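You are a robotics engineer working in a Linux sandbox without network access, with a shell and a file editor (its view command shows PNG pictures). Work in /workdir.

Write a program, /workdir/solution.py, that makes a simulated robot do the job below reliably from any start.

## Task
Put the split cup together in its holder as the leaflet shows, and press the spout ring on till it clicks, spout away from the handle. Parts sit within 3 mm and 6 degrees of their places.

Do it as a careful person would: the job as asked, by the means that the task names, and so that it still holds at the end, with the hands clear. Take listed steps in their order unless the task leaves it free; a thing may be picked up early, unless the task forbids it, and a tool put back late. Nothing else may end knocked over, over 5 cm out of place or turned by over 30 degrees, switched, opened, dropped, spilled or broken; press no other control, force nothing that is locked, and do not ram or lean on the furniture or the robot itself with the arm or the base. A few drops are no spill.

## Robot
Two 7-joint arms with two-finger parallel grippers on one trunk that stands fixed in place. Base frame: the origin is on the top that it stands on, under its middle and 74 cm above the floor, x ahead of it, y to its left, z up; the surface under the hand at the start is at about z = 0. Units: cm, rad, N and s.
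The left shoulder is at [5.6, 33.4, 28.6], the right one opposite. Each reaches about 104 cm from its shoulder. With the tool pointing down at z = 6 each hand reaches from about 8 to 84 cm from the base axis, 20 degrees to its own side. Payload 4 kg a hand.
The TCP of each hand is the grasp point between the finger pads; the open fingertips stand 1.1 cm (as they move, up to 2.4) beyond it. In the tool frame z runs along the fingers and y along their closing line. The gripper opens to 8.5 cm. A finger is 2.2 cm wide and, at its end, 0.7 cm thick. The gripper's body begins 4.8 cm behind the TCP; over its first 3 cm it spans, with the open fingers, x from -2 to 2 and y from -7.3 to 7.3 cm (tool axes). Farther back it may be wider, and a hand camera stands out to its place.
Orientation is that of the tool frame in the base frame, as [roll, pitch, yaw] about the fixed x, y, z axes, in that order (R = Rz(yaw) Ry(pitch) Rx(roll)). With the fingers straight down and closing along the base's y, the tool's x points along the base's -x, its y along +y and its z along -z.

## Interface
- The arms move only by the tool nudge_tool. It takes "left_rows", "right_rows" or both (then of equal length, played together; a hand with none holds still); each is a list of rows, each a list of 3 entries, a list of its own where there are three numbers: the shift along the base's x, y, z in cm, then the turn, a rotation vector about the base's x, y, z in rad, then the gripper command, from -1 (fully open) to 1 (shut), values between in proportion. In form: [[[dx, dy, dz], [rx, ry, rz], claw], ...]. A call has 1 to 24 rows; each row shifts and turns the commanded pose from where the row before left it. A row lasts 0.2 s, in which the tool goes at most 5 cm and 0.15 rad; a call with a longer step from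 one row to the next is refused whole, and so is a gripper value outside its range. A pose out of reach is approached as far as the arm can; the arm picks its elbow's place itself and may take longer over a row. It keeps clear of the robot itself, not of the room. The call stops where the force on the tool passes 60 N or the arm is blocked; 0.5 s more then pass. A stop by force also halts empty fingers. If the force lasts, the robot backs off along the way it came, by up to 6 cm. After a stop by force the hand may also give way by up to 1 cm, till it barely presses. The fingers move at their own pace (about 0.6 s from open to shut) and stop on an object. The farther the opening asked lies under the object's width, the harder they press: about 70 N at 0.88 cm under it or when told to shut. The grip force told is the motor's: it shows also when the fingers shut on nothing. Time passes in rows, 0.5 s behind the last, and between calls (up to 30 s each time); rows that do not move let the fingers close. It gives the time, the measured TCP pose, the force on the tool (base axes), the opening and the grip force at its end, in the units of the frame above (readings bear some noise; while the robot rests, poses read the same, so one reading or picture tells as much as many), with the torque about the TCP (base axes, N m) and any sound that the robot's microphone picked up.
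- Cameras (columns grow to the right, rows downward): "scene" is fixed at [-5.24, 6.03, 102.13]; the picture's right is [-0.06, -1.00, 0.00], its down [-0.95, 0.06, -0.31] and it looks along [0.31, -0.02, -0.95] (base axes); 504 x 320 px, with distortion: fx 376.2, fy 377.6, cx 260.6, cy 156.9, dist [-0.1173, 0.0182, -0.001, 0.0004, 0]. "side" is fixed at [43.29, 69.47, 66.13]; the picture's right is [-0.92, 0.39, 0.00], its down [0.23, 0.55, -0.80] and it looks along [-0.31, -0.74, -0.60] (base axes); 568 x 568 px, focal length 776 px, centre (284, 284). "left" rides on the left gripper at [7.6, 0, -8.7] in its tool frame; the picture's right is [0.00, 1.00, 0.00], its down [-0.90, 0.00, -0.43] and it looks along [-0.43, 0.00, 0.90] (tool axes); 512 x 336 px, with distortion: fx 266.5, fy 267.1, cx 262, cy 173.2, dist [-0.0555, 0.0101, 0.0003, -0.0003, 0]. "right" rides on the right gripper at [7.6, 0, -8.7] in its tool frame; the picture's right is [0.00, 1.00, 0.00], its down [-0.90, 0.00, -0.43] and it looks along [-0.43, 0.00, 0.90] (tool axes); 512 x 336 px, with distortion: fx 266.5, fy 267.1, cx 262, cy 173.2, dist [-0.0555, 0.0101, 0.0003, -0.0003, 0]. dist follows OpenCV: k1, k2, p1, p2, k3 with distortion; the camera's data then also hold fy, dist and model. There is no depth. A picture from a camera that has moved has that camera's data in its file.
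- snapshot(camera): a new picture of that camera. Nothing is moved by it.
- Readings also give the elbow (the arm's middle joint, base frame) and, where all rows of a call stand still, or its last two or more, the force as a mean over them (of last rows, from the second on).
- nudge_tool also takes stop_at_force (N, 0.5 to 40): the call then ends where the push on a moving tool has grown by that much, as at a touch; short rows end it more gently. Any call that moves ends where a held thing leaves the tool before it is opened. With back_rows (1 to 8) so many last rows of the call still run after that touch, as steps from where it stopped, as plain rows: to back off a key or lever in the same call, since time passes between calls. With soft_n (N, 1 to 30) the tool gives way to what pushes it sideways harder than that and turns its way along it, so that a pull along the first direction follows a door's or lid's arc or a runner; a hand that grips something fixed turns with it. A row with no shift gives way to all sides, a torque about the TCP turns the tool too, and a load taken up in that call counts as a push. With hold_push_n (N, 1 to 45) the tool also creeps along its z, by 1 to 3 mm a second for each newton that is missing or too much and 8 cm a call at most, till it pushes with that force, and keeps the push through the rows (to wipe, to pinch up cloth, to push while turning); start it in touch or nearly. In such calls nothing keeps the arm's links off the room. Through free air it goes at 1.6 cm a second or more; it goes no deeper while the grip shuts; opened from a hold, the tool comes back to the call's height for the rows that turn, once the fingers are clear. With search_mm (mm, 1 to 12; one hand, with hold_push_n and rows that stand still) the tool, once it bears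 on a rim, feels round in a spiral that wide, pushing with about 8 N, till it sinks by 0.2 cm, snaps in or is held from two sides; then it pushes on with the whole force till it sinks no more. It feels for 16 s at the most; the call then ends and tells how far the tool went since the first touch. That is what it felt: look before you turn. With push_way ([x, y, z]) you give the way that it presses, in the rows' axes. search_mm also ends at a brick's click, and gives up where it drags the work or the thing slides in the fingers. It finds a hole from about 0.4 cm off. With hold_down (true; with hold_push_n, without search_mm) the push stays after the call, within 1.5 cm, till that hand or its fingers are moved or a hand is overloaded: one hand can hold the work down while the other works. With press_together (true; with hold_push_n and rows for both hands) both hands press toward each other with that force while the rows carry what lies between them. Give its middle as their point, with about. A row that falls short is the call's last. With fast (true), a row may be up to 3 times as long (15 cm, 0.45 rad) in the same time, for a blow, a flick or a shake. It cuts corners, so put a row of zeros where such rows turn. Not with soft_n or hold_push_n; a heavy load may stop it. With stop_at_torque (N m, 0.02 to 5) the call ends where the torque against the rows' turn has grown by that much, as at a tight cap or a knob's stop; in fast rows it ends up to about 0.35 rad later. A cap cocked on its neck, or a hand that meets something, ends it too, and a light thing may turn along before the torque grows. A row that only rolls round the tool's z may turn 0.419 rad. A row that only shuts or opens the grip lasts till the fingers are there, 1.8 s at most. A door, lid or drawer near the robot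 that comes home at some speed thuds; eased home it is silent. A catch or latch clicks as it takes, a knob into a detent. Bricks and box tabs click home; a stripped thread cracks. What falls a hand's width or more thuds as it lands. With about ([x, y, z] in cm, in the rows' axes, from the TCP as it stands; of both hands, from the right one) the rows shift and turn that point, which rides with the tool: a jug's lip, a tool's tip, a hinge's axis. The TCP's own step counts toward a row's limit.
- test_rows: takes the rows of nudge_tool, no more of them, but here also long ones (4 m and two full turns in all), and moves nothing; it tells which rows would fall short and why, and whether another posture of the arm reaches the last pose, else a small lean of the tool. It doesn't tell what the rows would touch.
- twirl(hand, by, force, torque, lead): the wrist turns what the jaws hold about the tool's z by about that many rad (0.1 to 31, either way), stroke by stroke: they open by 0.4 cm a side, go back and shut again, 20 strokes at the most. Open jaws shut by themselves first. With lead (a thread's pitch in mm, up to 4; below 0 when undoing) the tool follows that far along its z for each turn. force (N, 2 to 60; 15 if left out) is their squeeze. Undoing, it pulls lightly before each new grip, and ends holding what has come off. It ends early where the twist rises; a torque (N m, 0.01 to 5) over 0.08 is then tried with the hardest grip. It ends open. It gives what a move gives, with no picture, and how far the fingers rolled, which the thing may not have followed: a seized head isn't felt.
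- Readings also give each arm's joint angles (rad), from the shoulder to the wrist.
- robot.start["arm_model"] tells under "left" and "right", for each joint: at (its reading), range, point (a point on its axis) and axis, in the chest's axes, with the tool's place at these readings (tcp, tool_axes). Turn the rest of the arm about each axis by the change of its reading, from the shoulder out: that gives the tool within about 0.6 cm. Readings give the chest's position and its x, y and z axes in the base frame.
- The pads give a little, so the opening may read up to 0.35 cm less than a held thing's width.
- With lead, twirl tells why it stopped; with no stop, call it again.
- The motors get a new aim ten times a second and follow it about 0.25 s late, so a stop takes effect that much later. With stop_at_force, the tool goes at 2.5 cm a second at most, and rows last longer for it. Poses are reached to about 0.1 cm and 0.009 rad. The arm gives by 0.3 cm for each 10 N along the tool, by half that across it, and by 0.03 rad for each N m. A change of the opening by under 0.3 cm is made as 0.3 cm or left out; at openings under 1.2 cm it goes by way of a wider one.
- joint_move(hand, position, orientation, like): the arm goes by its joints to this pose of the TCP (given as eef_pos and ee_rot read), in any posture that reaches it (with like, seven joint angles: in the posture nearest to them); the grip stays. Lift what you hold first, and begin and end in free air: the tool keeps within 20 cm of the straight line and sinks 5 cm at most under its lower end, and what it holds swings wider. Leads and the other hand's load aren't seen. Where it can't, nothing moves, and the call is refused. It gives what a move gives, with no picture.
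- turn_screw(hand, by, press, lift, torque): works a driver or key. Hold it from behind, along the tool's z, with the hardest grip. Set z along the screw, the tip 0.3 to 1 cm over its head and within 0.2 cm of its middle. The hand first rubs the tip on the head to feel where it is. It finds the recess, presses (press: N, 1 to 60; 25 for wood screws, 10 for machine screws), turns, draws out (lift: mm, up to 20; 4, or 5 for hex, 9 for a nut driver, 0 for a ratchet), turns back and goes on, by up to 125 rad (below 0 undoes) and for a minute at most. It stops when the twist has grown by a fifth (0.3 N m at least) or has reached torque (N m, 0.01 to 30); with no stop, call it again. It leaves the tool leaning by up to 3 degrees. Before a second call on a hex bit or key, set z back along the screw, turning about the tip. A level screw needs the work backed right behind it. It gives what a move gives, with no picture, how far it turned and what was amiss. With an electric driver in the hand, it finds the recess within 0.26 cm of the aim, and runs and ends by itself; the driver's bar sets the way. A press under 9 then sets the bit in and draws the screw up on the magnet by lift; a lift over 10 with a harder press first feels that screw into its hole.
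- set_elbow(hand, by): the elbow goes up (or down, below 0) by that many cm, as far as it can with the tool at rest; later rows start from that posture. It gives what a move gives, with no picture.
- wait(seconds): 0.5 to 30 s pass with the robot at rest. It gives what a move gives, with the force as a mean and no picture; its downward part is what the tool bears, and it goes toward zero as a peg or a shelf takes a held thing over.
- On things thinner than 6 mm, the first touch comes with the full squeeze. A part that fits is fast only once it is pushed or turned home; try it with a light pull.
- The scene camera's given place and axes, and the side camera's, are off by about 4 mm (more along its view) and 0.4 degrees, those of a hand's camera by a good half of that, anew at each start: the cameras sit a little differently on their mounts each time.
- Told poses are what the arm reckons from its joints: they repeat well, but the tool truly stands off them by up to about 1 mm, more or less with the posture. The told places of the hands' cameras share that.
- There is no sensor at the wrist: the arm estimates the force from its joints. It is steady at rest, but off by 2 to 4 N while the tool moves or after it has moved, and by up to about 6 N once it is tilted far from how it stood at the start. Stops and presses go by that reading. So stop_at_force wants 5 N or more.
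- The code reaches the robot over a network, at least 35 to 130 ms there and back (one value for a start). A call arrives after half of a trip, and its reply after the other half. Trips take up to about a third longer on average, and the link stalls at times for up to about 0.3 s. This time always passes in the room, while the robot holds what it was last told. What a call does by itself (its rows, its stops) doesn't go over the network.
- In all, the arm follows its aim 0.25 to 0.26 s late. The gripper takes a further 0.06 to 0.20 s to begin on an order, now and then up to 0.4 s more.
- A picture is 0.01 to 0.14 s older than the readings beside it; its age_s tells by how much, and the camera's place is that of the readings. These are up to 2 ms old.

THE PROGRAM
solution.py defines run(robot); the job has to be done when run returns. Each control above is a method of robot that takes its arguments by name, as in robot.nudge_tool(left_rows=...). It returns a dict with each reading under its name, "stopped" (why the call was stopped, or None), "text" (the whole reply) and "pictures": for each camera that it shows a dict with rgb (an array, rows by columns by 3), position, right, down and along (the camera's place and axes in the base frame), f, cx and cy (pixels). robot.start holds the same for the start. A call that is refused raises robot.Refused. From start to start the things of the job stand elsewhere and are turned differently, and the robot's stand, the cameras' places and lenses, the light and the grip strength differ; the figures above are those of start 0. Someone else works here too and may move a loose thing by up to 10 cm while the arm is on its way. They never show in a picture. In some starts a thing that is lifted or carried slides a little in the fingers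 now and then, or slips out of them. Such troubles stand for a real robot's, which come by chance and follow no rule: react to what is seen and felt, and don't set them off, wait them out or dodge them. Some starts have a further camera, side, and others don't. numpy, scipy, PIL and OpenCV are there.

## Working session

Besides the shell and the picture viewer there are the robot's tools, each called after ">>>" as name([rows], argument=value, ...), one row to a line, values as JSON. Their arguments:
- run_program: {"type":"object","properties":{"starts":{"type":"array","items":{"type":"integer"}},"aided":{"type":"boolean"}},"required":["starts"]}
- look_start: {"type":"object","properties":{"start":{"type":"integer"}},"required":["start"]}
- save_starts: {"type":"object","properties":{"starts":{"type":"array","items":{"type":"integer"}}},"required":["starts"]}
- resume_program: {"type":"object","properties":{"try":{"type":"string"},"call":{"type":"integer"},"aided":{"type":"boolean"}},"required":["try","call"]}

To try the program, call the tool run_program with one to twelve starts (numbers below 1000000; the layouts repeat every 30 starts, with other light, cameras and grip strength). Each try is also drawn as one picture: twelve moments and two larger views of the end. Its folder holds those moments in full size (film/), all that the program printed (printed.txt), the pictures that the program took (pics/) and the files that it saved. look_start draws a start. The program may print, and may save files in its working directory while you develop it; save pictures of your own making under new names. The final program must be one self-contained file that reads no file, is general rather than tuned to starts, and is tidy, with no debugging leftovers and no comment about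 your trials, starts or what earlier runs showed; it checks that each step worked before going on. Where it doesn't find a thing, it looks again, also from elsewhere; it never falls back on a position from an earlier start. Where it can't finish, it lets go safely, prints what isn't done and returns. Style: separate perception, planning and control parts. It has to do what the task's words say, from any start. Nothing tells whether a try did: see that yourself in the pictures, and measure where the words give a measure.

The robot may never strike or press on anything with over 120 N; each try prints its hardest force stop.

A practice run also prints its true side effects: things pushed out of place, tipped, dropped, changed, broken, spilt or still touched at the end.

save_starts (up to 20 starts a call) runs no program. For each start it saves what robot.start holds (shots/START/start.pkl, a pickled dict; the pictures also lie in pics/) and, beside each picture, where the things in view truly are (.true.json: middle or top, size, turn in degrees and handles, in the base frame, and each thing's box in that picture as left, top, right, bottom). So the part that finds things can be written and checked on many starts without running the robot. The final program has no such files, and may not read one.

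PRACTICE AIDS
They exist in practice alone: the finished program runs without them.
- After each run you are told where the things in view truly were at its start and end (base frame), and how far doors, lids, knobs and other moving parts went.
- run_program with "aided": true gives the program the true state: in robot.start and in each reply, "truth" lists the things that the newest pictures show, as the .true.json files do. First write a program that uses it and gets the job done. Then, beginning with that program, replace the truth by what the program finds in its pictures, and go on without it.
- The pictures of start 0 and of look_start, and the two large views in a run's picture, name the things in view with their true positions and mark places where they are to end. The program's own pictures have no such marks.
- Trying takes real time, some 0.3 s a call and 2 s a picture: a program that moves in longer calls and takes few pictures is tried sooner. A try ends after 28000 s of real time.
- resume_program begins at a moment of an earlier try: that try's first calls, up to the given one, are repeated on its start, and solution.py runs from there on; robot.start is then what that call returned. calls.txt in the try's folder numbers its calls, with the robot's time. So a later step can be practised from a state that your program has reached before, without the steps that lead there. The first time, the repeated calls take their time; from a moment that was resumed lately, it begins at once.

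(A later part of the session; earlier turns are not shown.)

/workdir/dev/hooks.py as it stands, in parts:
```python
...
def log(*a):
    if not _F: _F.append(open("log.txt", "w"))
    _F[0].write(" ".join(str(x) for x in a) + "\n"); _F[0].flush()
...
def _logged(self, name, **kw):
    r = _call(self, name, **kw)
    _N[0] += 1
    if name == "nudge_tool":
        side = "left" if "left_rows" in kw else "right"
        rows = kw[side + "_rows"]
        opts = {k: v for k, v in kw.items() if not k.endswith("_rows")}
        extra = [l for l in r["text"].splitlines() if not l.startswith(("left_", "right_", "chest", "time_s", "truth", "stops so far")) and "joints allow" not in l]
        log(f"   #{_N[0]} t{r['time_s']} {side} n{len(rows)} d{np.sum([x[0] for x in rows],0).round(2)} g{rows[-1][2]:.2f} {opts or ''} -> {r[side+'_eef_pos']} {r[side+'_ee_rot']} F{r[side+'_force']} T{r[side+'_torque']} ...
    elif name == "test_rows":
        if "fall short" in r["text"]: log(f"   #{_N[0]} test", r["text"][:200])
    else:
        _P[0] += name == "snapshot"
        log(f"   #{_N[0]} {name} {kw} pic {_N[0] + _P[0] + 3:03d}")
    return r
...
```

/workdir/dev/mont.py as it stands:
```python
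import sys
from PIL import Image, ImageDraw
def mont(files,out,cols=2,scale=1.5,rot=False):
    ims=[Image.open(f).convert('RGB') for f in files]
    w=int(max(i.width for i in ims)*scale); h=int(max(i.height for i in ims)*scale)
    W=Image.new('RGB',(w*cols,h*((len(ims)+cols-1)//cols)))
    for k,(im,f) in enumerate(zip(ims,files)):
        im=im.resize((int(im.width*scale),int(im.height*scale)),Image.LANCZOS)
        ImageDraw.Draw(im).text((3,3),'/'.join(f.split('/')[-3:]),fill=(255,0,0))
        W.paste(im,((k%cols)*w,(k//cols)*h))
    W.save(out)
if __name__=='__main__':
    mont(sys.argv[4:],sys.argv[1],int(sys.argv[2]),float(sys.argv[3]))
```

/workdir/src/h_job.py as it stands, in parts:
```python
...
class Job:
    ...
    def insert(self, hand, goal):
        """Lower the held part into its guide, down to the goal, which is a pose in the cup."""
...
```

```bash
cd /workdir; grep -B7 -m1 "TROUBLE" runs/012_start0/log.txt | cut -c1-420; echo; grep -B5 -m1 "TROUBLE" runs/012_start3/log.txt | cut -c1-420; echo; grep -E "^(AIM|PLAN|DOWN)" runs/012_start7/log.txt | tail -28 | cut -c1-200; for s in 0 2 3 7; do echo $s; grep -E "^(AIM)" runs/012_start$s/log.txt | awk -F'[][]' '{split($4,a," "); m=0; for(i=7;i<=9;i++) if (a[i]^2>0.25^2) m=1; for(i=10;i<=12;i++) if (a[i]^2>0.04^2) m=1; if(m) print NR, $4, $6}'; done
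```

```text
   #288 t460.3 right n11 d[-0.  -0.  -1.6] g1.00 {'stop_at_force': 6} -> [22.84, 0.18, 17.68] [3.133, -0.013, 0.016] F[1.0, 0.6, 0.1] T[-0.31, 0.33, 0.23] w2.4 j7 -0.459 
SCAN blue 3.0 right [1 0] [-0.18  0.  ] [-0.04  0.05] [-0.06 -0.    7.23] in [1.  0.6 0.1]
   #289 t461.7 right n4 d[0.   0.   1.67] g1.00  -> [22.83, 0.24, 19.37] [3.135, -0.014, 0.016] F[2.3, 0.3, -1.0] T[-0.18, 0.49, -0.13] w2.4 j7 -0.483 
   #290 t462.5 right n1 d[ 0.06  0.   -0.07] g1.00  -> [22.82, 0.22, 19.33] [3.133, -0.014, 0.016] F[2.3, 0.3, -0.9] T[-0.18, 0.49, -0.12] w2.4 j7 -0.483 
   #291 t465.3 right n11 d[-0.  -0.  -1.6] g1.00 {'stop_at_force': 6} -> [22.91, 0.14, 17.65] [3.133, -0.012, 0.014] F[1.1, 0.6, -0.9] T[-0.25, 0.38, 0.06] w2.4 j7 -0.452 
SCAN blue 3.0 right [1 0] [-0.12  0.  ] [-0.07  0.04] [ 0.   -0.04  7.2 ] in [ 1.1  0.6 -0.9]
   #292 t466.6 right n4 d[0.  0.  1.7] g1.00  -> [22.88, 0.25, 19.4] [3.135, -0.014, 0.016] F[1.2, -1.7, -0.8] T[0.06, 0.38, -0.06] w0.0 j7 -0.48 ['stopped in row 4 (right hand): the held thing left the tool; the commanded pose is now the measured one']
TROUBLE the blue divider slipped out of the fingers

   #358 t548.9 left n4 d[0.   0.   1.75] g1.00  -> [32.12, -4.88, 20.02] [3.138, -0.002, -0.005] F[0.3, -0.2, -0.4] T[0.08, 0.04, 0.08] w2.39 j7 -1.199 
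   #359 t549.6 left n1 d[ 0.06  0.   -0.15] g1.00  -> [32.21, -4.87, 19.89] [3.138, -0.002, -0.005] F[1.0, -0.6, -0.6] T[0.12, 0.06, 0.22] w2.39 j7 -1.197 
   #360 t552.4 left n11 d[-0.  -0.  -1.6] g1.00 {'stop_at_force': 6} -> [32.16, -4.95, 18.21] [3.138, 0.0, -0.005] F[-1.2, -1.3, -1.2] T[0.27, 0.02, 0.12] w2.39 j7 -1.21 
SCAN blue -3.0 left [1 0] [0. 0.] [0.04 0.08] [-0.03  0.01  7.05] in [-1.2 -1.3 -1.2]
   #361 t553.8 left n4 d[0.   0.   1.85] g1.00  -> [32.2, -4.91, 20.08] [3.138, -0.002, -0.005] F[1.5, 0.5, -2.4] T[0.03, 0.24, -0.12] w0.0 j7 -1.196 ['stopped in row 4 (left hand): the held thing left the tool; the commanded pose is now the measured one']
TROUBLE the blue divider slipped out of the fingers

AIM [  -1.45    0.02    9.57    0.41   -0.02 -180.  ] x [-0.008 -0.005  0.007 -0.001  0.001 -0.    -0.059  0.004  0.005  0.003 -0.002 -0.001] [1.   0.71 0.9 ] [123  72 125] doubt [0.022 0.027 0.034 0.
AIM [  -1.47   -0.01    8.8     0.34    0.01 -179.96] x [ 0.02   0.002  0.021 -0.001  0.001 -0.     0.038 -0.007  0.002  0.001 -0.001 -0.001] [0.99 0.72 0.92] [124  73 128] doubt [0.022 0.027 0.035 0.
AIM [  -1.59    0.24    8.89   -2.07    0.3  -179.77] x [-0.014  0.01  -0.012 -0.002 -0.    -0.     0.015 -0.008  0.009  0.003 -0.025 -0.003] [1.   0.69 0.89] [124  68 124] doubt [0.022 0.027 0.035 0.
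DOWN [  -1.46    0.07    0.88   -0.01    0.35 -179.78]
PLAN left 0.16 blue divider [ 28.61  27.64   0.55   0.49   0.38 146.5 ] grip [ -0.38   0.    10.41   0.   168.54   0.  ] 4.2
AIM [  2.82  -0.27  12.44  -0.42   0.4  179.91] x [-0.006 -0.001 -0.01  -0.001  0.001 -0.    -0.228  0.031  0.078 -0.003  0.004 -0.004] [0.99 0.72 0.91] [138  58 110] doubt [0.031 0.024 0.04  0.005 0.
AIM [  3.03  -0.12   9.59  -0.43   0.45 179.75] x [-0.013 -0.026  0.024  0.     0.    -0.001 -0.025  0.014  0.018  0.003  0.001  0.003] [1.   0.34 0.92] [139  28 111] doubt [0.03  0.023 0.038 0.004 0.
AIM [  3.01  -0.2    8.9   -0.35   0.34 179.66] x [ 0.012  0.009  0.012 -0.     0.    -0.     0.054 -0.025 -0.013  0.001 -0.001  0.001] [0.99 0.35 0.93] [137  27 112] doubt [0.031 0.024 0.039 0.005 0.
AIM [  2.79   0.21   8.85   2.42   0.03 179.72] x [ 0.006  0.019  0.016  0.001  0.001  0.    -0.02  -0.042  0.036 -0.    -0.035 -0.002] [0.99 0.43 0.91] [137  33 109] doubt [0.031 0.025 0.041 0.005 0.
DOWN [   2.93   -0.01    0.85   -0.44   -0.21 -179.84]
PLAN left 0.07 blue divider [ 31.28  25.84   0.56   0.02   0.08 146.26] grip [  0.     0.    10.41   0.   180.     0.  ] 4.2
AIM [ -3.06   0.03  12.36   0.67  -0.7  179.57] x [ 0.057 -0.013  0.012  0.002  0.002  0.    -0.086 -0.009  0.082  0.006 -0.008  0.002] [0.96 1.   0.98] [146 136 118] doubt [0.027 0.023 0.04  0.004 0.
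AIM [  -2.8     0.04    9.57    0.07    0.48 -179.63] x [ 0.041 -0.016  0.017  0.002  0.001 -0.     0.039  0.028 -0.018 -0.    -0.    -0.005] [0.97 0.95 0.97] [141 113 117] doubt [0.028 0.026 0.042 0.
AIM [ -2.88  -0.02   8.88  -0.01  -0.12 179.56] x [ 0.018 -0.023 -0.001  0.001  0.002  0.    -0.058 -0.002  0.028  0.003 -0.001  0.005] [1.   0.84 0.97] [144  99 116] doubt [0.028 0.025 0.042 0.005 0.
AIM [ -3.75   0.21   8.95   8.14   0.46 179.76] x [ 0.028 -0.007  0.023  0.002  0.002  0.     0.079 -0.014 -0.004  0.003 -0.091  0.001] [1.   0.93 0.99] [146 114 119] doubt [0.029 0.028 0.045 0.005 0.
DOWN [ -3.04  -0.15   0.8    0.14   0.62 179.93]
PLAN right 0.0 handle [ 32.12 -14.55  -0.07  -0.     0.01  30.76] grip [   0.      0.7     5.1   127.28 -127.28   -0.  ] 4
AIM [  -0.04   -7.01   12.56   -0.33    0.55 -178.39] x [ 0.013 -0.088  0.008  0.002  0.003 -0.003 -0.035 -0.028 -0.014  0.005  0.01  -0.021] [0.98 0.99 0.98] [106 115 242] doubt [0.015 0.027 0.034 0.
AIM [  0.09  -7.06   9.62   0.1   -0.51 179.54] x [ 0.012 -0.074  0.006  0.001  0.002 -0.003  0.056  0.007  0.001 -0.     0.001  0.003] [0.99 0.66 0.96] [ 74  73 240] doubt [0.016 0.027 0.03  0.002 0.
AIM [   0.08   -7.16    7.89   -0.14    1.57 -179.92] x [-0.028 -0.042 -0.008 -0.     0.    -0.001 -0.031 -0.018  0.011 -0.001  0.012 -0.003] [0.98 0.32 0.81] [ 62  34 201] doubt [0.016 0.032 0.032 0.
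AIM [  0.01  -7.08   7.85  -0.72   0.26 179.3 ] x [-0.016 -0.014 -0.01  -0.001  0.    -0.002  0.014 -0.001 -0.009 -0.    -0.001  0.015] [0.93 0.22 0.77] [ 52  21 191] doubt [0.016 0.034 0.03  0.003 0.
DOWN [   0.02   -7.25    2.79    0.55    0.11 -179.84]
PLAN left 0.28 spout ring [ 28.42 -29.28   0.     0.     0.   135.79] grip [   2.09    3.98    3.94  -33.52 -165.37   -3.36] 2.2
AIM [  -0.34    0.02   12.53    0.28    1.18 -178.75] x [-0.01  -0.015  0.038 -0.     0.     0.001 -0.042  0.1   -0.046  0.015 -0.004 -0.017] [0.99 0.54 0.81] [ 77  19 117] doubt [0.042 0.025 0.085 0.
AIM [  -0.12   -0.03    9.64    1.2     0.2  -179.87] x [-0.005 -0.018 -0.006 -0.     0.     0.    -0.034  0.005  0.01   0.007  0.01   0.005] [1.   0.   0.88] [ 89   0 122] doubt [0.039 0.022 0.084 0.
AIM [ -0.17  -0.08   8.9   -0.17   0.1  180.  ] x [-0.013 -0.006 -0.008 -0.     0.     0.001 -0.006 -0.023 -0.035 -0.005 -0.     0.001] [1.   0.   0.78] [ 90   0 109] doubt [0.039 0.024 0.084 0.008 0.
AIM [  -0.01    0.36    8.89   -0.48    1.43 -179.45] x [-0.006 -0.007 -0.012 -0.     0.     0.001  0.023  0.038  0.044  0.01  -0.009 -0.001] [1.  0.  0.8] [ 90   0 119] doubt [0.039 0.017 0.072 0.008
DOWN [  0.07   0.08   7.89  -0.41  -0.56 179.97]
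0
1  0.008 -0.02   0.014 -0.     0.    -0.     0.106  0.052  0.423 -0.     0.003 -0.009 0.88 0.78 0.87
4  0.015 -0.014 -0.007 -0.001 -0.     0.001 -0.015 -0.036  0.404  0.003  0.005  0.001 0.9  0.64 0.87
5 -0.038 -0.08   0.024  0.001 -0.001  0.    -0.049  0.025  0.564 -0.005  0.008 -0.002 0.79 0.72 0.89
19 -0.078 -0.029 -0.001 -0.001 -0.     0.001 -0.115  0.042 -0.004  0.003 -0.05   0.005 0.99 0.43 0.5 
2
8 -0.026  0.018  0.002 -0.002 -0.001  0.     0.085  0.023  1.029  0.012  0.002  0.007 1.   0.68 0.91
9  0.005  0.008  0.016 -0.001 -0.001  0.001 -0.202  0.025  0.03  -0.004  0.042 -0.007 0.96 0.68 0.88
13 -0.061 -0.     0.008 -0.001 -0.     0.    -0.08  -0.005  0.147  0.01   0.003 -0.045 0.99 0.83 0.93
3
13 -0.025 -0.03  -0.001 -0.     0.     0.001 -0.066  0.075  0.592  0.003  0.    -0.004 0.99 0.33 0.94
17  0.049 -0.064 -0.013 -0.002  0.002 -0.001 -0.086  0.059  0.648 -0.001 -0.001 -0.014 0.98 0.97 0.91
7
20  0.028 -0.007  0.023  0.002  0.002  0.     0.079 -0.014 -0.004  0.003 -0.091  0.001 1.   0.93 0.99
```

```bash
cd /workdir; grep -A12 "PLAN.*handle" runs/012_start2/log.txt | cut -c1-330; sed -n '/FOLLOW handle/,$p' runs/012_start2/log.txt | sed -n '6,16p' | cut -c1-330; grep -B3 "PLACED blue divider \[0.045" runs/012_start7/log.txt | cut -c1-200
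```

```text
PLAN right 2.25 handle [  8.07   2.03  -0.02   0.02   0.   176.54] grip [ -0.45   0.     4.65 176.41  -0.    35.76] 6.2
   #401 t613.3 right n1 d[0. 0. 0.] g-0.46  -> [17.01, 4.86, 17.39] [3.133, 0.003, 3.126] F[-1.6, -1.2, -0.2] T[-0.07, -0.15, -0.14] w6.29 j7 1.119 
   #403 t615.0 right n5 d[-4.66 -3.12 -3.56] g-0.46  -> [12.39, 1.76, 13.78] [-3.142, -0.403, 3.077] F[0.6, 0.8, -1.3] T[-0.33, 0.12, 0.19] w6.29 j7 1.258 
   #404 snapshot {'camera': 'right'} pic 454
FOLLOW handle [0.88, 0.88] [  8.19   2.08   0.01  -0.01  -0.   176.72] was [  8.07   2.03  -0.02   0.02   0.   176.54]
   #405 t619.1 right n7 d[-2.41  0.2  -5.96] g-0.46 {'stop_at_force': 12} -> [9.95, 1.95, 7.9] [-3.14, -0.401, 3.086] F[0.6, 0.3, -1.4] T[-0.1, 0.26, 0.1] w6.29 j7 1.161 
   #406 snapshot {'camera': 'right'} pic 457
FOLLOW handle [0.9] [  8.15   2.04   0.01  -0.01  -0.   176.76] was [  8.19   2.08   0.01  -0.01  -0.   176.72]
   #407 t621.6 right n4 d[-1.4   0.04 -3.22] g-0.46 {'stop_at_force': 12} -> [8.62, 2.03, 4.64] [-3.139, -0.4, 3.086] F[0.0, 0.2, -1.1] T[-0.22, 0.08, 0.2] w6.29 j7 1.105 
   #408 t623.2 right n1 d[0. 0. 0.] g1.00  -> [8.62, 2.04, 4.64] [-3.139, -0.4, 3.086] F[-0.4, 0.1, -1.0] T[-0.24, 0.02, 0.21] w4.39 j7 1.105 
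   #409 t624.6 right n4 d[0. 0. 3.] g1.00  -> [8.61, 2.0, 7.62] [-3.139, -0.4, 3.086] F[-0.1, -0.5, -1.7] T[-0.09, 0.24, -0.15] w4.39 j7 1.126 
TROUBLE the right hand has no way to [ 37.8 -27.6   8.6]
   #410 t627.4 right n10 d[ 0.  0. 10.] g1.00  -> [8.61, 2.03, 17.68] [-3.139, -0.4, 3.086] F[1.0, 0.0, -1.8] T[-0.28, 0.25, 0.05] w4.39 j7 1.189 
   #408 t623.2 right n1 d[0. 0. 0.] g1.00  -> [8.62, 2.04, 4.64] [-3.139, -0.4, 3.086] F[-0.4, 0.1, -1.0] T[-0.24, 0.02, 0.21] w4.39 j7 1.105 
   #409 t624.6 right n4 d[0. 0. 3.] g1.00  -> [8.61, 2.0, 7.62] [-3.139, -0.4, 3.086] F[-0.1, -0.5, -1.7] T[-0.09, 0.24, -0.15] w4.39 j7 1.126 
TROUBLE the right hand has no way to [ 37.8 -27.6   8.6]
   #410 t627.4 right n10 d[ 0.  0. 10.] g1.00  -> [8.61, 2.03, 17.68] [-3.139, -0.4, 3.086] F[1.0, 0.0, -1.8] T[-0.28, 0.25, 0.05] w4.39 j7 1.189 
   #411 test right hand would fall short: row 14 (row 14: joint 4 at its end (1 is at the shoulder); short by 4.3 cm and 0.0 rad; no clear posture reaches the last pose from here; it does with the tool turned by [
   #412 test right hand would fall short: row 16 (row 16: joint 4 at its end (1 is at the shoulder); short by 3.3 cm and 0.0 rad; no clear posture reaches the last pose from here; it does with the tool turned by [
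   #413 test right hand would fall short: row 17 (row 17: joint 4 at its end (1 is at the shoulder); short by 2.9 cm and 0.0 rad; no clear posture reaches the last pose from here; it does with the tool turned by [
   #414 test right hand would fall short: row 19 (row 19: joint 4 at its end (1 is at the shoulder); short by 2.9 cm and 0.0 rad; no clear posture reaches the last pose from here; it does with the tool turned by [
   #415 test right hand would fall short: row 21 (row 21: joint 4 at its end (1 is at the shoulder); short by 2.9 cm and 0.0 rad; no clear posture reaches the last pose from here; it does with the tool turned by [
   #416 test right hand would fall short: row 23 (row 23: joint 4 at its end (1 is at the shoulder); short by 3.0 cm and 0.0 rad; no clear posture reaches the last pose from here; it does with the tool turned by [
TROUBLE the right hand has no way to [ 37.5 -28.    8.6]
   #398 t635.2 left n1 d[0. 0. 0.] g0.20  -> [31.74, 4.86, 11.37] [3.124, -0.098, 0.0] F[-0.4, 0.8, 0.5] T[-0.07, 0.0, 0.31] w3.4 j7 -0.452 
   #399 t636.6 left n4 d[-0.59  0.11  5.97] g0.20  -> [31.15, 5.08, 17.36] [3.124, -0.098, 0.0] F[-0.1, 1.8, 0.4] T[-0.34, -0.14, 0.0] w3.4 j7 -0.588 
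   #400 snapshot {'camera': 'left'} pic 449
PLACED blue divider [0.045] [1] [ 0.004 -0.001 -0.21   0.     0.001 -0.001]
```

```bash
cd /workdir; python3 dev/mont.py v/m.png 2 1.6 runs/012_start7/pics/449_left.png $(grep -B1 "PLACED" runs/012_start7/log.txt | grep pic | sed 's/.*camera.: .\([a-z]*\).} pic \([0-9]*\)/runs\/012_start7\/pics\/\2_\1.png/' | sed -n '2p;6p;8p')
```

```text
Traceback (most recent call last):
  File "/workdir/dev/mont.py", line 13, in <module>
    mont(sys.argv[4:],sys.argv[1],int(sys.argv[2]),float(sys.argv[3]))
    ~~~~^^^^^^^^^^^^^^^^^^^^^^^^^^^^^^^^^^^^^^^^^^^^^^^^^^^^^^^^^^^^^^
  File "/workdir/dev/mont.py", line 4, in mont
    ims=[Image.open(f).convert('RGB') for f in files]
         ~~~~~~~~~~^^^
FileNotFoundError: [Errno 2] No such file or directory: 'runs/012_start7/pics/449_left.png'
```

View /workdir/v/m.png

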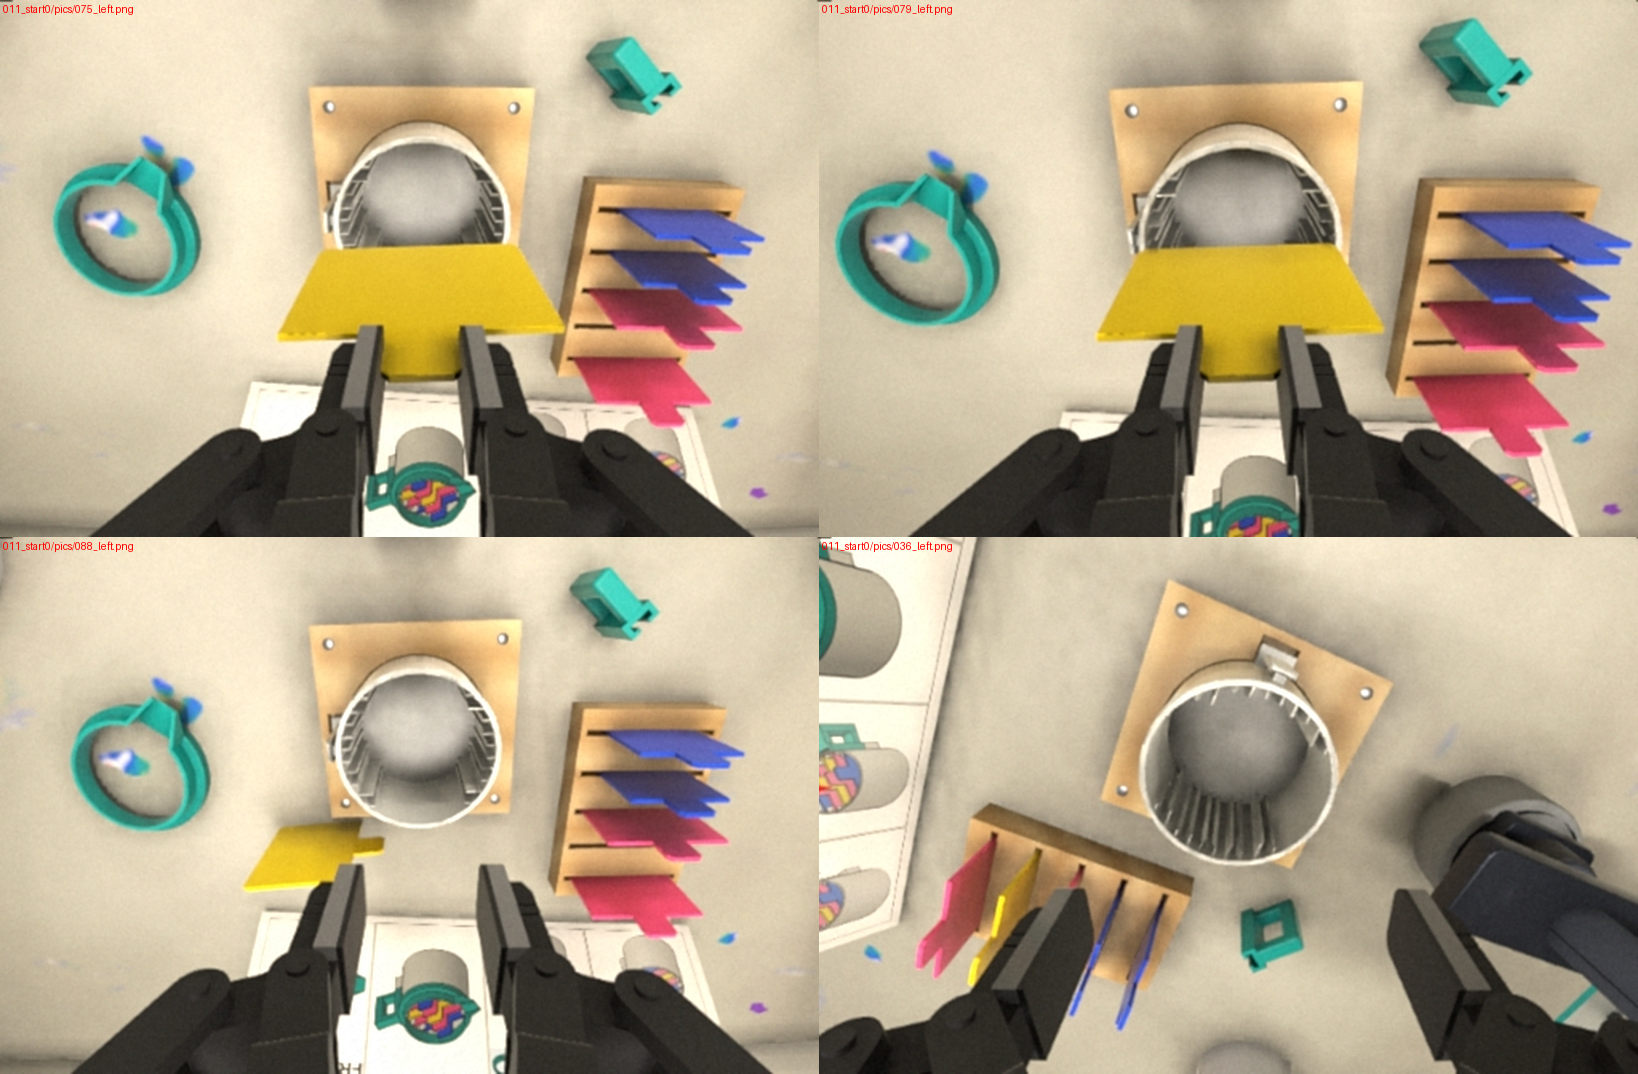

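```bash
cd /workdir; sed -i 's/pic {_N\[0\] + _P\[0\] + 3:03d}/pic {_P[0]}/' dev/hooks.py
cat > dev/pics.py <<'EOF'
"pics.py run cols scale k1 k2 ...   (k = ordinal of the snapshot, from 1; or a log pattern: picture before each matching line)"
import sys,glob,os,re
sys.path.insert(0,'/workdir/dev')
from mont import mont
def files(run): return [f for f in sorted(glob.glob(f'/workdir/runs/{run}/pics/*.png'),key=lambda f:int(os.path.basename(f).split('_')[0])) if not os.path.basename(f).startswith('000_')]
def before(run,pat):
    k=0; out=[]
    for l in open(f'/workdir/runs/{run}/log.txt'):
        if l.startswith('   #') and ' snapshot ' in l: k+=1
        elif re.search(pat,l): out.append(k)
    return out
if __name__=='__main__':
    if os.path.exists('/workdir/v/m.png'): os.remove('/workdir/v/m.png')
    cols,scale=sys.argv[1:3]; sel=[]
    for a in sys.argv[3:]:
        run,k=a.split(':',1); fs=files(run)
        ks=[int(x) for x in k.split(',')] if re.fullmatch(r'[-\d,]+',k) else before(run,k)
        sel+=[fs[k-1 if k>0 else k] for k in ks]
    mont(sel,'/workdir/v/m.png',int(cols),float(scale))
EOF
python3 dev/pics.py 3 1.1 '012_start7:PLACED (blue|handle|spout)' '012_start7:DOWN.* -7.25'
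```

```text
(no output)
```

View /workdir/v/m.png

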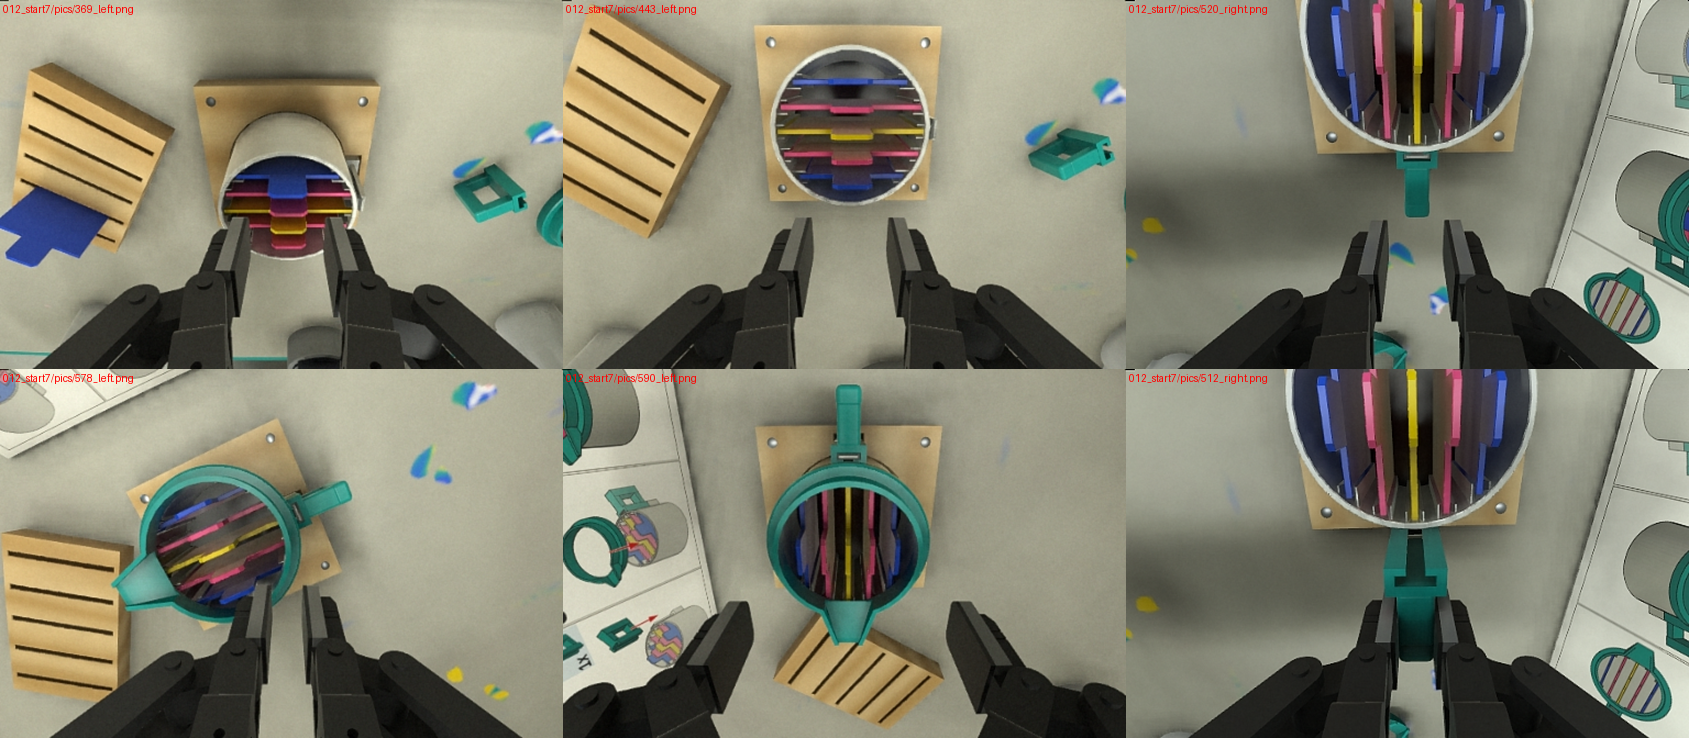

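```bash
cd /workdir && ls -la . src dev && wc -l src/* && cat dev/build.sh && cat src/a_geometry.py src/b_models.py
```

```text
.:
total 104
drwxr-xr-x  9 agent agent  4096 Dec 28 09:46 .
drwxr-xr-x 22 root  root   4096 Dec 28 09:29 ..
drwxr-xr-x  3 agent agent  4096 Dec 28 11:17 dev
drwxr-xr-x  2 agent agent  4096 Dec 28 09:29 pics
drwxr-xr-x 43 agent agent  4096 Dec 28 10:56 runs
drwxr-xr-x 32 agent agent  4096 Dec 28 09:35 shots
-rw-r--r--  1 agent agent 68877 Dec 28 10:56 solution.py
drwxr-xr-x  2 agent agent  4096 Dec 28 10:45 src
drwxr-xr-x  3 agent agent  4096 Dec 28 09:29 start0
drwxr-xr-x  2 agent agent  4096 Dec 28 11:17 v

dev:
total 124
drwxr-xr-x 3 agent agent 4096 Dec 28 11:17 .
drwxr-xr-x 9 agent agent 4096 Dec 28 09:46 ..
-rwxr-xr-x 1 agent agent  292 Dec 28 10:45 build.sh
-rw-r--r-- 1 agent agent 1128 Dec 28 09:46 cs.py
-rw-r--r-- 1 agent agent  890 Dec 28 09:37 e1.py
-rw-r--r-- 1 agent agent 1512 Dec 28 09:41 e2.py
-rw-r--r-- 1 agent agent 1240 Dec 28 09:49 e3.py
-rw-r--r-- 1 agent agent 6212 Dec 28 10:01 e4.py
-rw-r--r-- 1 agent agent  577 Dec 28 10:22 e5.py
-rw-r--r-- 1 agent agent 2090 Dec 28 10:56 e6.py
-rw-r--r-- 1 agent agent 1376 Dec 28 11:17 hooks.py
-rwxr-xr-x 1 agent agent   73 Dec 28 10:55 lg.sh
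-rw-r--r-- 1 agent agent 2046 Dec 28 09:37 lib0.py
-rw-r--r-- 1 agent agent  655 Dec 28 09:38 mont.py
-rw-r--r-- 1 agent agent 1582 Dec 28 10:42 p0.py
-rw-r--r-- 1 agent agent 1003 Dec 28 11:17 pics.py
-rw-r--r-- 1 agent agent  812 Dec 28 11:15 scan.py
drwxr-xr-x 2 agent agent 4096 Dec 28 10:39 src_v0
-rw-r--r-- 1 agent agent 1241 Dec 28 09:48 t1.py
-rw-r--r-- 1 agent agent  535 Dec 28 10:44 t10.py
-rw-r--r-- 1 agent agent 2738 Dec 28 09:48 t2.py
-rw-r--r-- 1 agent agent 2993 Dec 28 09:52 t3.py
-rw-r--r-- 1 agent agent  564 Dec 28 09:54 t4.py
-rw-r--r-- 1 agent agent  290 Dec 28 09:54 t5.py
-rw-r--r-- 1 agent agent  671 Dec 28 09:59 t6.py
-rw-r--r-- 1 agent agent 2288 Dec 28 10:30 t7.py
-rw-r--r-- 1 agent agent  846 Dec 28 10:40 t8.py
-rw-r--r-- 1 agent agent  925 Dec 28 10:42 t9.py
-rw-r--r-- 1 agent agent  336 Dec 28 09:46 truth_.py
-rw-r--r-- 1 agent agent 2125 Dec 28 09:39 vis.py

src:
total 88
drwxr-xr-x 2 agent agent  4096 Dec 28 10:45 .
drwxr-xr-x 9 agent agent  4096 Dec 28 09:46 ..
-rw-r--r-- 1 agent agent  6129 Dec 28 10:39 a_geometry.py
-rw-r--r-- 1 agent agent  5971 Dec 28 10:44 b_models.py
-rw-r--r-- 1 agent agent 11575 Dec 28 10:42 c_vision.py
-rw-r--r-- 1 agent agent  8768 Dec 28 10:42 d_finding.py
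-rw-r--r-- 1 agent agent  4475 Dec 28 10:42 e_scene.py
-rw-r--r-- 1 agent agent 11075 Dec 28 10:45 f_planning.py
-rw-r--r-- 1 agent agent  5338 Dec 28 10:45 g_control.py
-rw-r--r-- 1 agent agent 12064 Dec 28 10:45 h_job.py
  158 src/a_geometry.py
  127 src/b_models.py
  229 src/c_vision.py
  177 src/d_finding.py
   87 src/e_scene.py
  237 src/f_planning.py
  134 src/g_control.py
  266 src/h_job.py
 1415 total
#!/bin/bash
# dev build (with hooks) or final build
cd /workdir
if [ "$1" = final ]; then cat src/[a-h]_*.py | grep -v '# DEV$' > solution.py
else cat src/[a-h]_*.py dev/hooks.py $1 > solution.py; fi
python3 -c "import ast;ast.parse(open('/workdir/solution.py').read())" && wc -l solution.py
"""Assemble the split cup: five dividers, the handle, then the spout ring.

Units are cm, rad and N. Poses are 4 x 4 matrices in the base frame, unless named otherwise.
The file has five parts: geometry, perception, planning, control and the job itself.
"""
from collections import namedtuple
from dataclasses import dataclass
from functools import lru_cache

import cv2
import numpy as np
from scipy.spatial import ConvexHull
from scipy.spatial.transform import Rotation

# =====================================================================================
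# Geometry
# =====================================================================================

UP = np.array([0.0, 0.0, 1.0])


def pose(at=(0, 0, 0), turn=(0, 0, 0)):
    matrix = np.eye(4)
    matrix[:3, :3] = Rotation.from_rotvec(turn).as_matrix()
    matrix[:3, 3] = at
    return matrix


def upright(x, y, yaw, z=0.0):
    return pose((x, y, z), (0, 0, yaw))


def shifted(frame, by):
    return pose(by) @ frame


def nudged(frame, change):
    """The pose shifted by change[:3] and turned about its own origin by change[3:]."""
    return pose(frame[:3, 3] + change[:3], change[3:]) @ pose(-frame[:3, 3]) @ frame


def apply(frame, points):
    return np.asarray(points, float) @ frame[:3, :3].T + frame[:3, 3]


def inverse(frame):
    return np.linalg.inv(frame)


def yaw_of(frame):
    return np.arctan2(frame[1, 0], frame[0, 0])


def wrap(angle):
    return (angle + np.pi) % (2 * np.pi) - np.pi


def unit(vectors):
    return vectors / (np.linalg.norm(vectors, axis=-1, keepdims=True) + 1e-12)


def turn_between(a, b):
    """Rotation vector, in the outer frame, that takes pose a's axes to pose b's."""
    return Rotation.from_matrix(b[:3, :3] @ a[:3, :3].T).as_rotvec()


def gap_between(a, b):
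    """Distance and angle between two poses."""
    return np.linalg.norm(a[:3, 3] - b[:3, 3]), np.linalg.norm(turn_between(a, b))


def box(xs, ys, zs, bevel=0.0):
    """Corners of a box, with all edges bevelled if asked."""
    corners = np.array([(x, y, z) for x in xs for y in ys for z in zs], float)
    if not bevel:
        return corners
    inward = np.sign(corners.mean(0) - corners) * bevel
    return np.vstack([corners + inward * (1 - axis) for axis in np.eye(3)])


def revolve(profile, angles):
    """Corners of the solid swept by (radius, z) points over the angles."""
    return np.array([(r * np.cos(a), r * np.sin(a), z) for r, z in profile for a in angles])


def cylinder(radius, zs, sides=24):
    return revolve([(radius, z) for z in zs], np.arange(sides) * 2 * np.pi / sides)


class Shape:
    """A union of convex solids, with sample points along its edges."""

    def __init__(self, solids, spacing=0.25):
        self.solids, self.corners = solids, np.vstack(solids)
        self.low, self.high = self.corners.min(0), self.corners.max(0)
        faces, samples = [], []
        for solid in solids:
            hull = ConvexHull(solid)
            faces.append(np.unique(hull.equations.round(6), axis=0))
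            samples += self._edge_samples(hull, spacing)
        self.planes = np.tile([0.0, 0.0, 0.0, -1e3], (len(faces), max(map(len, faces)), 1))
        for padded, planes in zip(self.planes, faces):
            padded[:len(planes)] = planes
        samples = np.array(samples)
        beside = samples[:, 0] + 0.01 * unit(samples[:, 2] + samples[:, 3])
        samples = samples[self.distance(beside) > 1e-3]
        self.points, self.tangents, self.normals_a, self.normals_b = samples.transpose(1, 0, 2)

    @staticmethod
    def _edge_samples(hull, spacing):
        samples = []
        for i, neighbours in enumerate(hull.neighbors):
            for k, j in enumerate(neighbours):
                first, second = hull.equations[i, :3], hull.equations[j, :3]
                if j < i or first @ second > 0.9999:
                    continue
                a, b = hull.points[np.delete(hull.simplices[i], k)]
                count = int(np.linalg.norm(b - a) / spacing + 0.3)
                samples += [(a + (b - a) * (n + 0.5) / count, unit(b - a), first, second)
                            for n in range(count)]
        return samples

    def distance(self, points):
        """Signed distance of points from the shape; too small rather than too large."""
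        heights = self.planes[..., :3] @ np.transpose(points) + self.planes[..., 3:]
        return heights.max(1).min(0)

    def nearest(self, points, limit):
        """The least distance of the points from the shape, up to the limit."""
        near = points[np.all((points > self.low - limit) & (points < self.high + limit), 1)]
        return min(limit, self.distance(near).min()) if len(near) else limit

    def first_hit(self, eye, points, margin=0.0):
        """Where rays from the eye through the points enter the shape (1 is at the point)."""
        start = (self.planes[..., :3] @ eye + self.planes[..., 3] - margin)[..., None]
        slope = self.planes[..., :3] @ (points - eye).T
        slope[np.abs(slope) < 1e-9] = 1e-9
        crossing = -start / slope
        enter = np.where(slope < 0, crossing, 0).max(1)
        leave = np.where(slope > 0, crossing, np.inf).min(1)
        return np.where(enter < leave, enter, np.inf).min(0)

    def outline(self, eye, pixel_angle):
        """Points of the silhouette seen from the eye, and the way out of the shape at each."""
        sight = eye - self.points
        on = (np.sum(sight * self.normals_a, 1) > 0) != (np.sum(sight * self.normals_b, 1) > 0)
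        points, sight = self.points[on], sight[on]
        out = unit(np.cross(sight, self.tangents[on]))
        out *= np.sign(np.sum(out * (self.normals_a + self.normals_b)[on], 1))[:, None]
        pixel = out * np.linalg.norm(sight, axis=1)[:, None] * pixel_angle
        free = np.abs(np.sum(unit(sight) * self.tangents[on], 1)) < 0.97
        for pixels in (0.15, 2.5):
            free[free] = np.isinf(self.first_hit(eye, (points + pixels * pixel)[free]))
        return points[free], self.tangents[on][free], out[free]


# A shape at a place.
Body = namedtuple("Body", "shape frame colour", defaults=(None,))


# --- The parts. Each one's origin is at the middle of its underside, z up. ------------

HOLDER_HALF, HOLDER_TOP = 7.2, 2.0
CUP_RADIUS, CUP_FLOOR, CUP_RIM = 5.0, 1.0, 8.6
RIM_MIDDLE, RAIL_FOOT, RAIL_TOP = 4.82, 2.8, 7.6
RING_RESTS, RING_HOME = 8.0, 7.8
DIVIDER_BODY, DIVIDER_TOP, TAB_WIDTH = 7.5, 9.5, 2.4
DIVIDER_WIDTHS = {"yellow": 9.3, "pink": 8.7, "blue": 6.9}
HANDLE_TOP = 4.8
RING_SKIRT, RING_DECK, RING_TOP, COLLAR = 0.76, 1.0, 2.39, (4.32, 4.63)


def divider_shape(width):
    """Flat across x; the tab stands on the middle of the upper edge."""
    sides, half = (-0.15, 0.15), TAB_WIDTH / 2
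    tab = [(half, DIVIDER_BODY), (half, DIVIDER_TOP - 0.4), (half - 0.4, DIVIDER_TOP)]
    return Shape([box(sides, (-width / 2, width / 2), (0, DIVIDER_BODY)),
                  np.array([(x, s * y, z) for x in sides for s in (-1, 1) for y, z in tab])], 0.2)


def handle_shape():
    """The T-slot opens toward -y; the loop stands out toward +y."""
    tall = (0, HANDLE_TOP)
    solids = [box((-1.1, 1.1), (-1.5, -1.1), tall),
              box((-0.68, 0.68), (-1.3, 2.0), (0, 0.8), 0.1),
              box((-0.68, 0.68), (-1.3, 2.0), (HANDLE_TOP - 0.8, HANDLE_TOP), 0.1),
              box((-0.7, 0.7), (1.08, 2.19), tall, 0.14)]
    for side in (-1, 1):
        solids += [box((side * 0.76, side * 1.1), (-2.19, -1.4), tall),
                   box((side * 0.35, side * 1.1), (-2.19, -1.92), tall)]
    return Shape(solids, 0.12)


def ring_shape():
    """A skirt, a deck and a collar; the spout points toward -y through a gap in the collar."""
    inner, outer = COLLAR
    angles = np.linspace(-np.pi / 2, 1.5 * np.pi, 49)
    solids = []
    for n in range(48):
        sector = angles[n:n + 2]
        solids.append(revolve([(5.1, 0), (5.36, 0), (5.36, RING_DECK), (5.1, RING_DECK)], sector))
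        solids.append(revolve([(r, z) for r in (inner, 5.15) for z in (RING_SKIRT, RING_DECK)], sector))
        if 3 <= n < 45:
            solids.append(revolve([(r, z) for r in COLLAR for z in (RING_SKIRT, RING_TOP)], sector))
    wall = [(1.62, -4.0, 1.0), (1.87, -4.25, 1.0), (1.62, -4.0, RING_TOP), (1.87, -4.25, RING_TOP),
            (0.75, -7.0, 2.0), (1.0, -7.0, 2.0), (0.75, -7.0, RING_TOP), (1.0, -7.0, RING_TOP)]
    floor = [(1.7, -4.14, 0.9), (1.7, -4.14, 1.15), (0.9, -7.0, 2.0), (0.9, -7.0, 2.1)]
    mirror = np.array([-1, 1, 1])
    return Shape(solids + [np.array(wall), wall * mirror, np.vstack([floor, floor * mirror])], 0.3)


@dataclass(eq=False)
class Kind:
    """A sort of part. entry is the height of its underside where it meets its guide on the cup."""
    name: str
    shape: Shape
    colour: str
    entry: float


YELLOW, PINK, BLUE = DIVIDERS = [Kind(f"{colour} divider", divider_shape(width), colour, CUP_RIM)
                                 for colour, width in DIVIDER_WIDTHS.items()]
HANDLE = Kind("handle", handle_shape(), "teal", RAIL_TOP)
RING = Kind("spout ring", ring_shape(), "teal", CUP_RIM)

# The leaflet's steps: each part with the poses that it may have in the cup, whose rail faces -y.
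STEPS = [(kind, [upright(x, 0, yaw, CUP_FLOOR) for yaw in (0, np.pi)])
         for kind, x in ((YELLOW, 0), (PINK, 1.5), (PINK, -1.5), (BLUE, 3), (BLUE, -3))]
STEPS += [(HANDLE, [upright(0, -7.3, np.pi, RAIL_FOOT)]), (RING, [upright(0, 0, np.pi, RING_RESTS)])]

HOLDER = Shape([box((-HOLDER_HALF, HOLDER_HALF), (-HOLDER_HALF, HOLDER_HALF), (0, HOLDER_TOP))], 0.3)
CUP_BODY = Shape([cylinder(CUP_RADIUS, (HOLDER_TOP, CUP_RIM))], 0.5)
CUP = Shape(CUP_BODY.solids + [box((-1.1, 1.1), (-6.2, -4.5), (1.0, RAIL_FOOT)),
                               box((-0.7, 0.7), (-5.7, -4.5), (RAIL_FOOT, RAIL_TOP))], 0.5)
RACK_HALF, RACK_TOP, RACK_FLOOR = (8.2, 5.4), 2.6, 0.6
RACK = Shape([box((-RACK_HALF[0], RACK_HALF[0]), (-RACK_HALF[1], RACK_HALF[1]), (0, RACK_TOP))], 0.3)
RACK_SLOTS = 3.2 * np.arange(-2, 3)

# The leaflet's origin is the middle of its foot; the sheet leans back toward +x.
LEAFLET_SLOPE = np.array([np.cos(1.1), 0, np.sin(1.1)])
LEAFLET = Shape([np.array([(x, y, z) for y in (-21, 21)
                           for x, z in ((0, 0), (13.6, 26.7), (19.5, 0))], float)], 1.0)
MAST = Shape([cylinder(4.8, (0, 9), 16), box((-12, 7.4), (-2.55, 2.55), (9, 11)),
              np.vstack([box((-3, 1), (-2, 2), (11,)), box((-16, -12), (-2, 2), (60,))])], 1.0)
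SHOULDERS = {"left": np.array([6.0, 33.2, 28.6]), "right": np.array([6.0, -33.2, 28.6])}
ARM_BASE = Shape([cylinder(5.0, (0, 33), 12)], 1.5)
ROBOT = [Body(MAST, np.eye(4))] + [Body(ARM_BASE, pose(at * (1, 1, 0))) for at in SHOULDERS.values()]


# --- The gripper, in the tool frame. ---------------------------------------------------

CAMERA_AT = np.array([7.6, 0.0, -8.7])
CAMERA_PITCH = 0.445
FULL_OPENING = 8.5


def fingertip(opening):
    """How far the fingertips stand beyond the TCP; they swing out on their links as they shut."""
    return np.sqrt(5.7 ** 2 - (opening / 2 - 0.5) ** 2) - 3.2


def finger_solids(opening):
    tip, half = fingertip(opening), opening / 2
    elbow = 5.9 + 0.17 * opening
    solids = []
    for side in (-1, 1):
        solids += [box((-1.1, 1.1), (side * half, side * (half + 0.7)), (tip - 3.8, tip)),
                   box((-0.8, 0.8), (side * half, side * (half + 1.3)), (tip - 3.8, tip - 0.6))]
        links = [(half, tip - 3.8), (half + 1.4, tip - 3.8), (half + 3.1, tip - 4.6),
                 (elbow, tip - 9.2), (0.6, -8.0)]
        solids.append(np.array([(x, side * y, z) for x in (-1.9, 1.9) for y, z in links]))
    return solids


@lru_cache(maxsize=None)
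def _gripper(opening):
    return Shape(finger_solids(opening) + [
        box((-2, 2), (-4.3, 4.3), (-10, -4.8)), cylinder(4.0, (-32, -9.5), 8),
        box((3, 10), (-1.8, 1.8), (-12.5, -7.8)), box((3, 8.3), (-4.5, 4.5), (-18.5, -12.5)),
        box((-5.4, -3), (-1.8, 1.8), (-12.5, -8.2))], 0.6)


def gripper(opening):
    """The whole hand with its cameras and wrist."""
    return _gripper(round(float(np.clip(opening, 0, FULL_OPENING)), 1))
```

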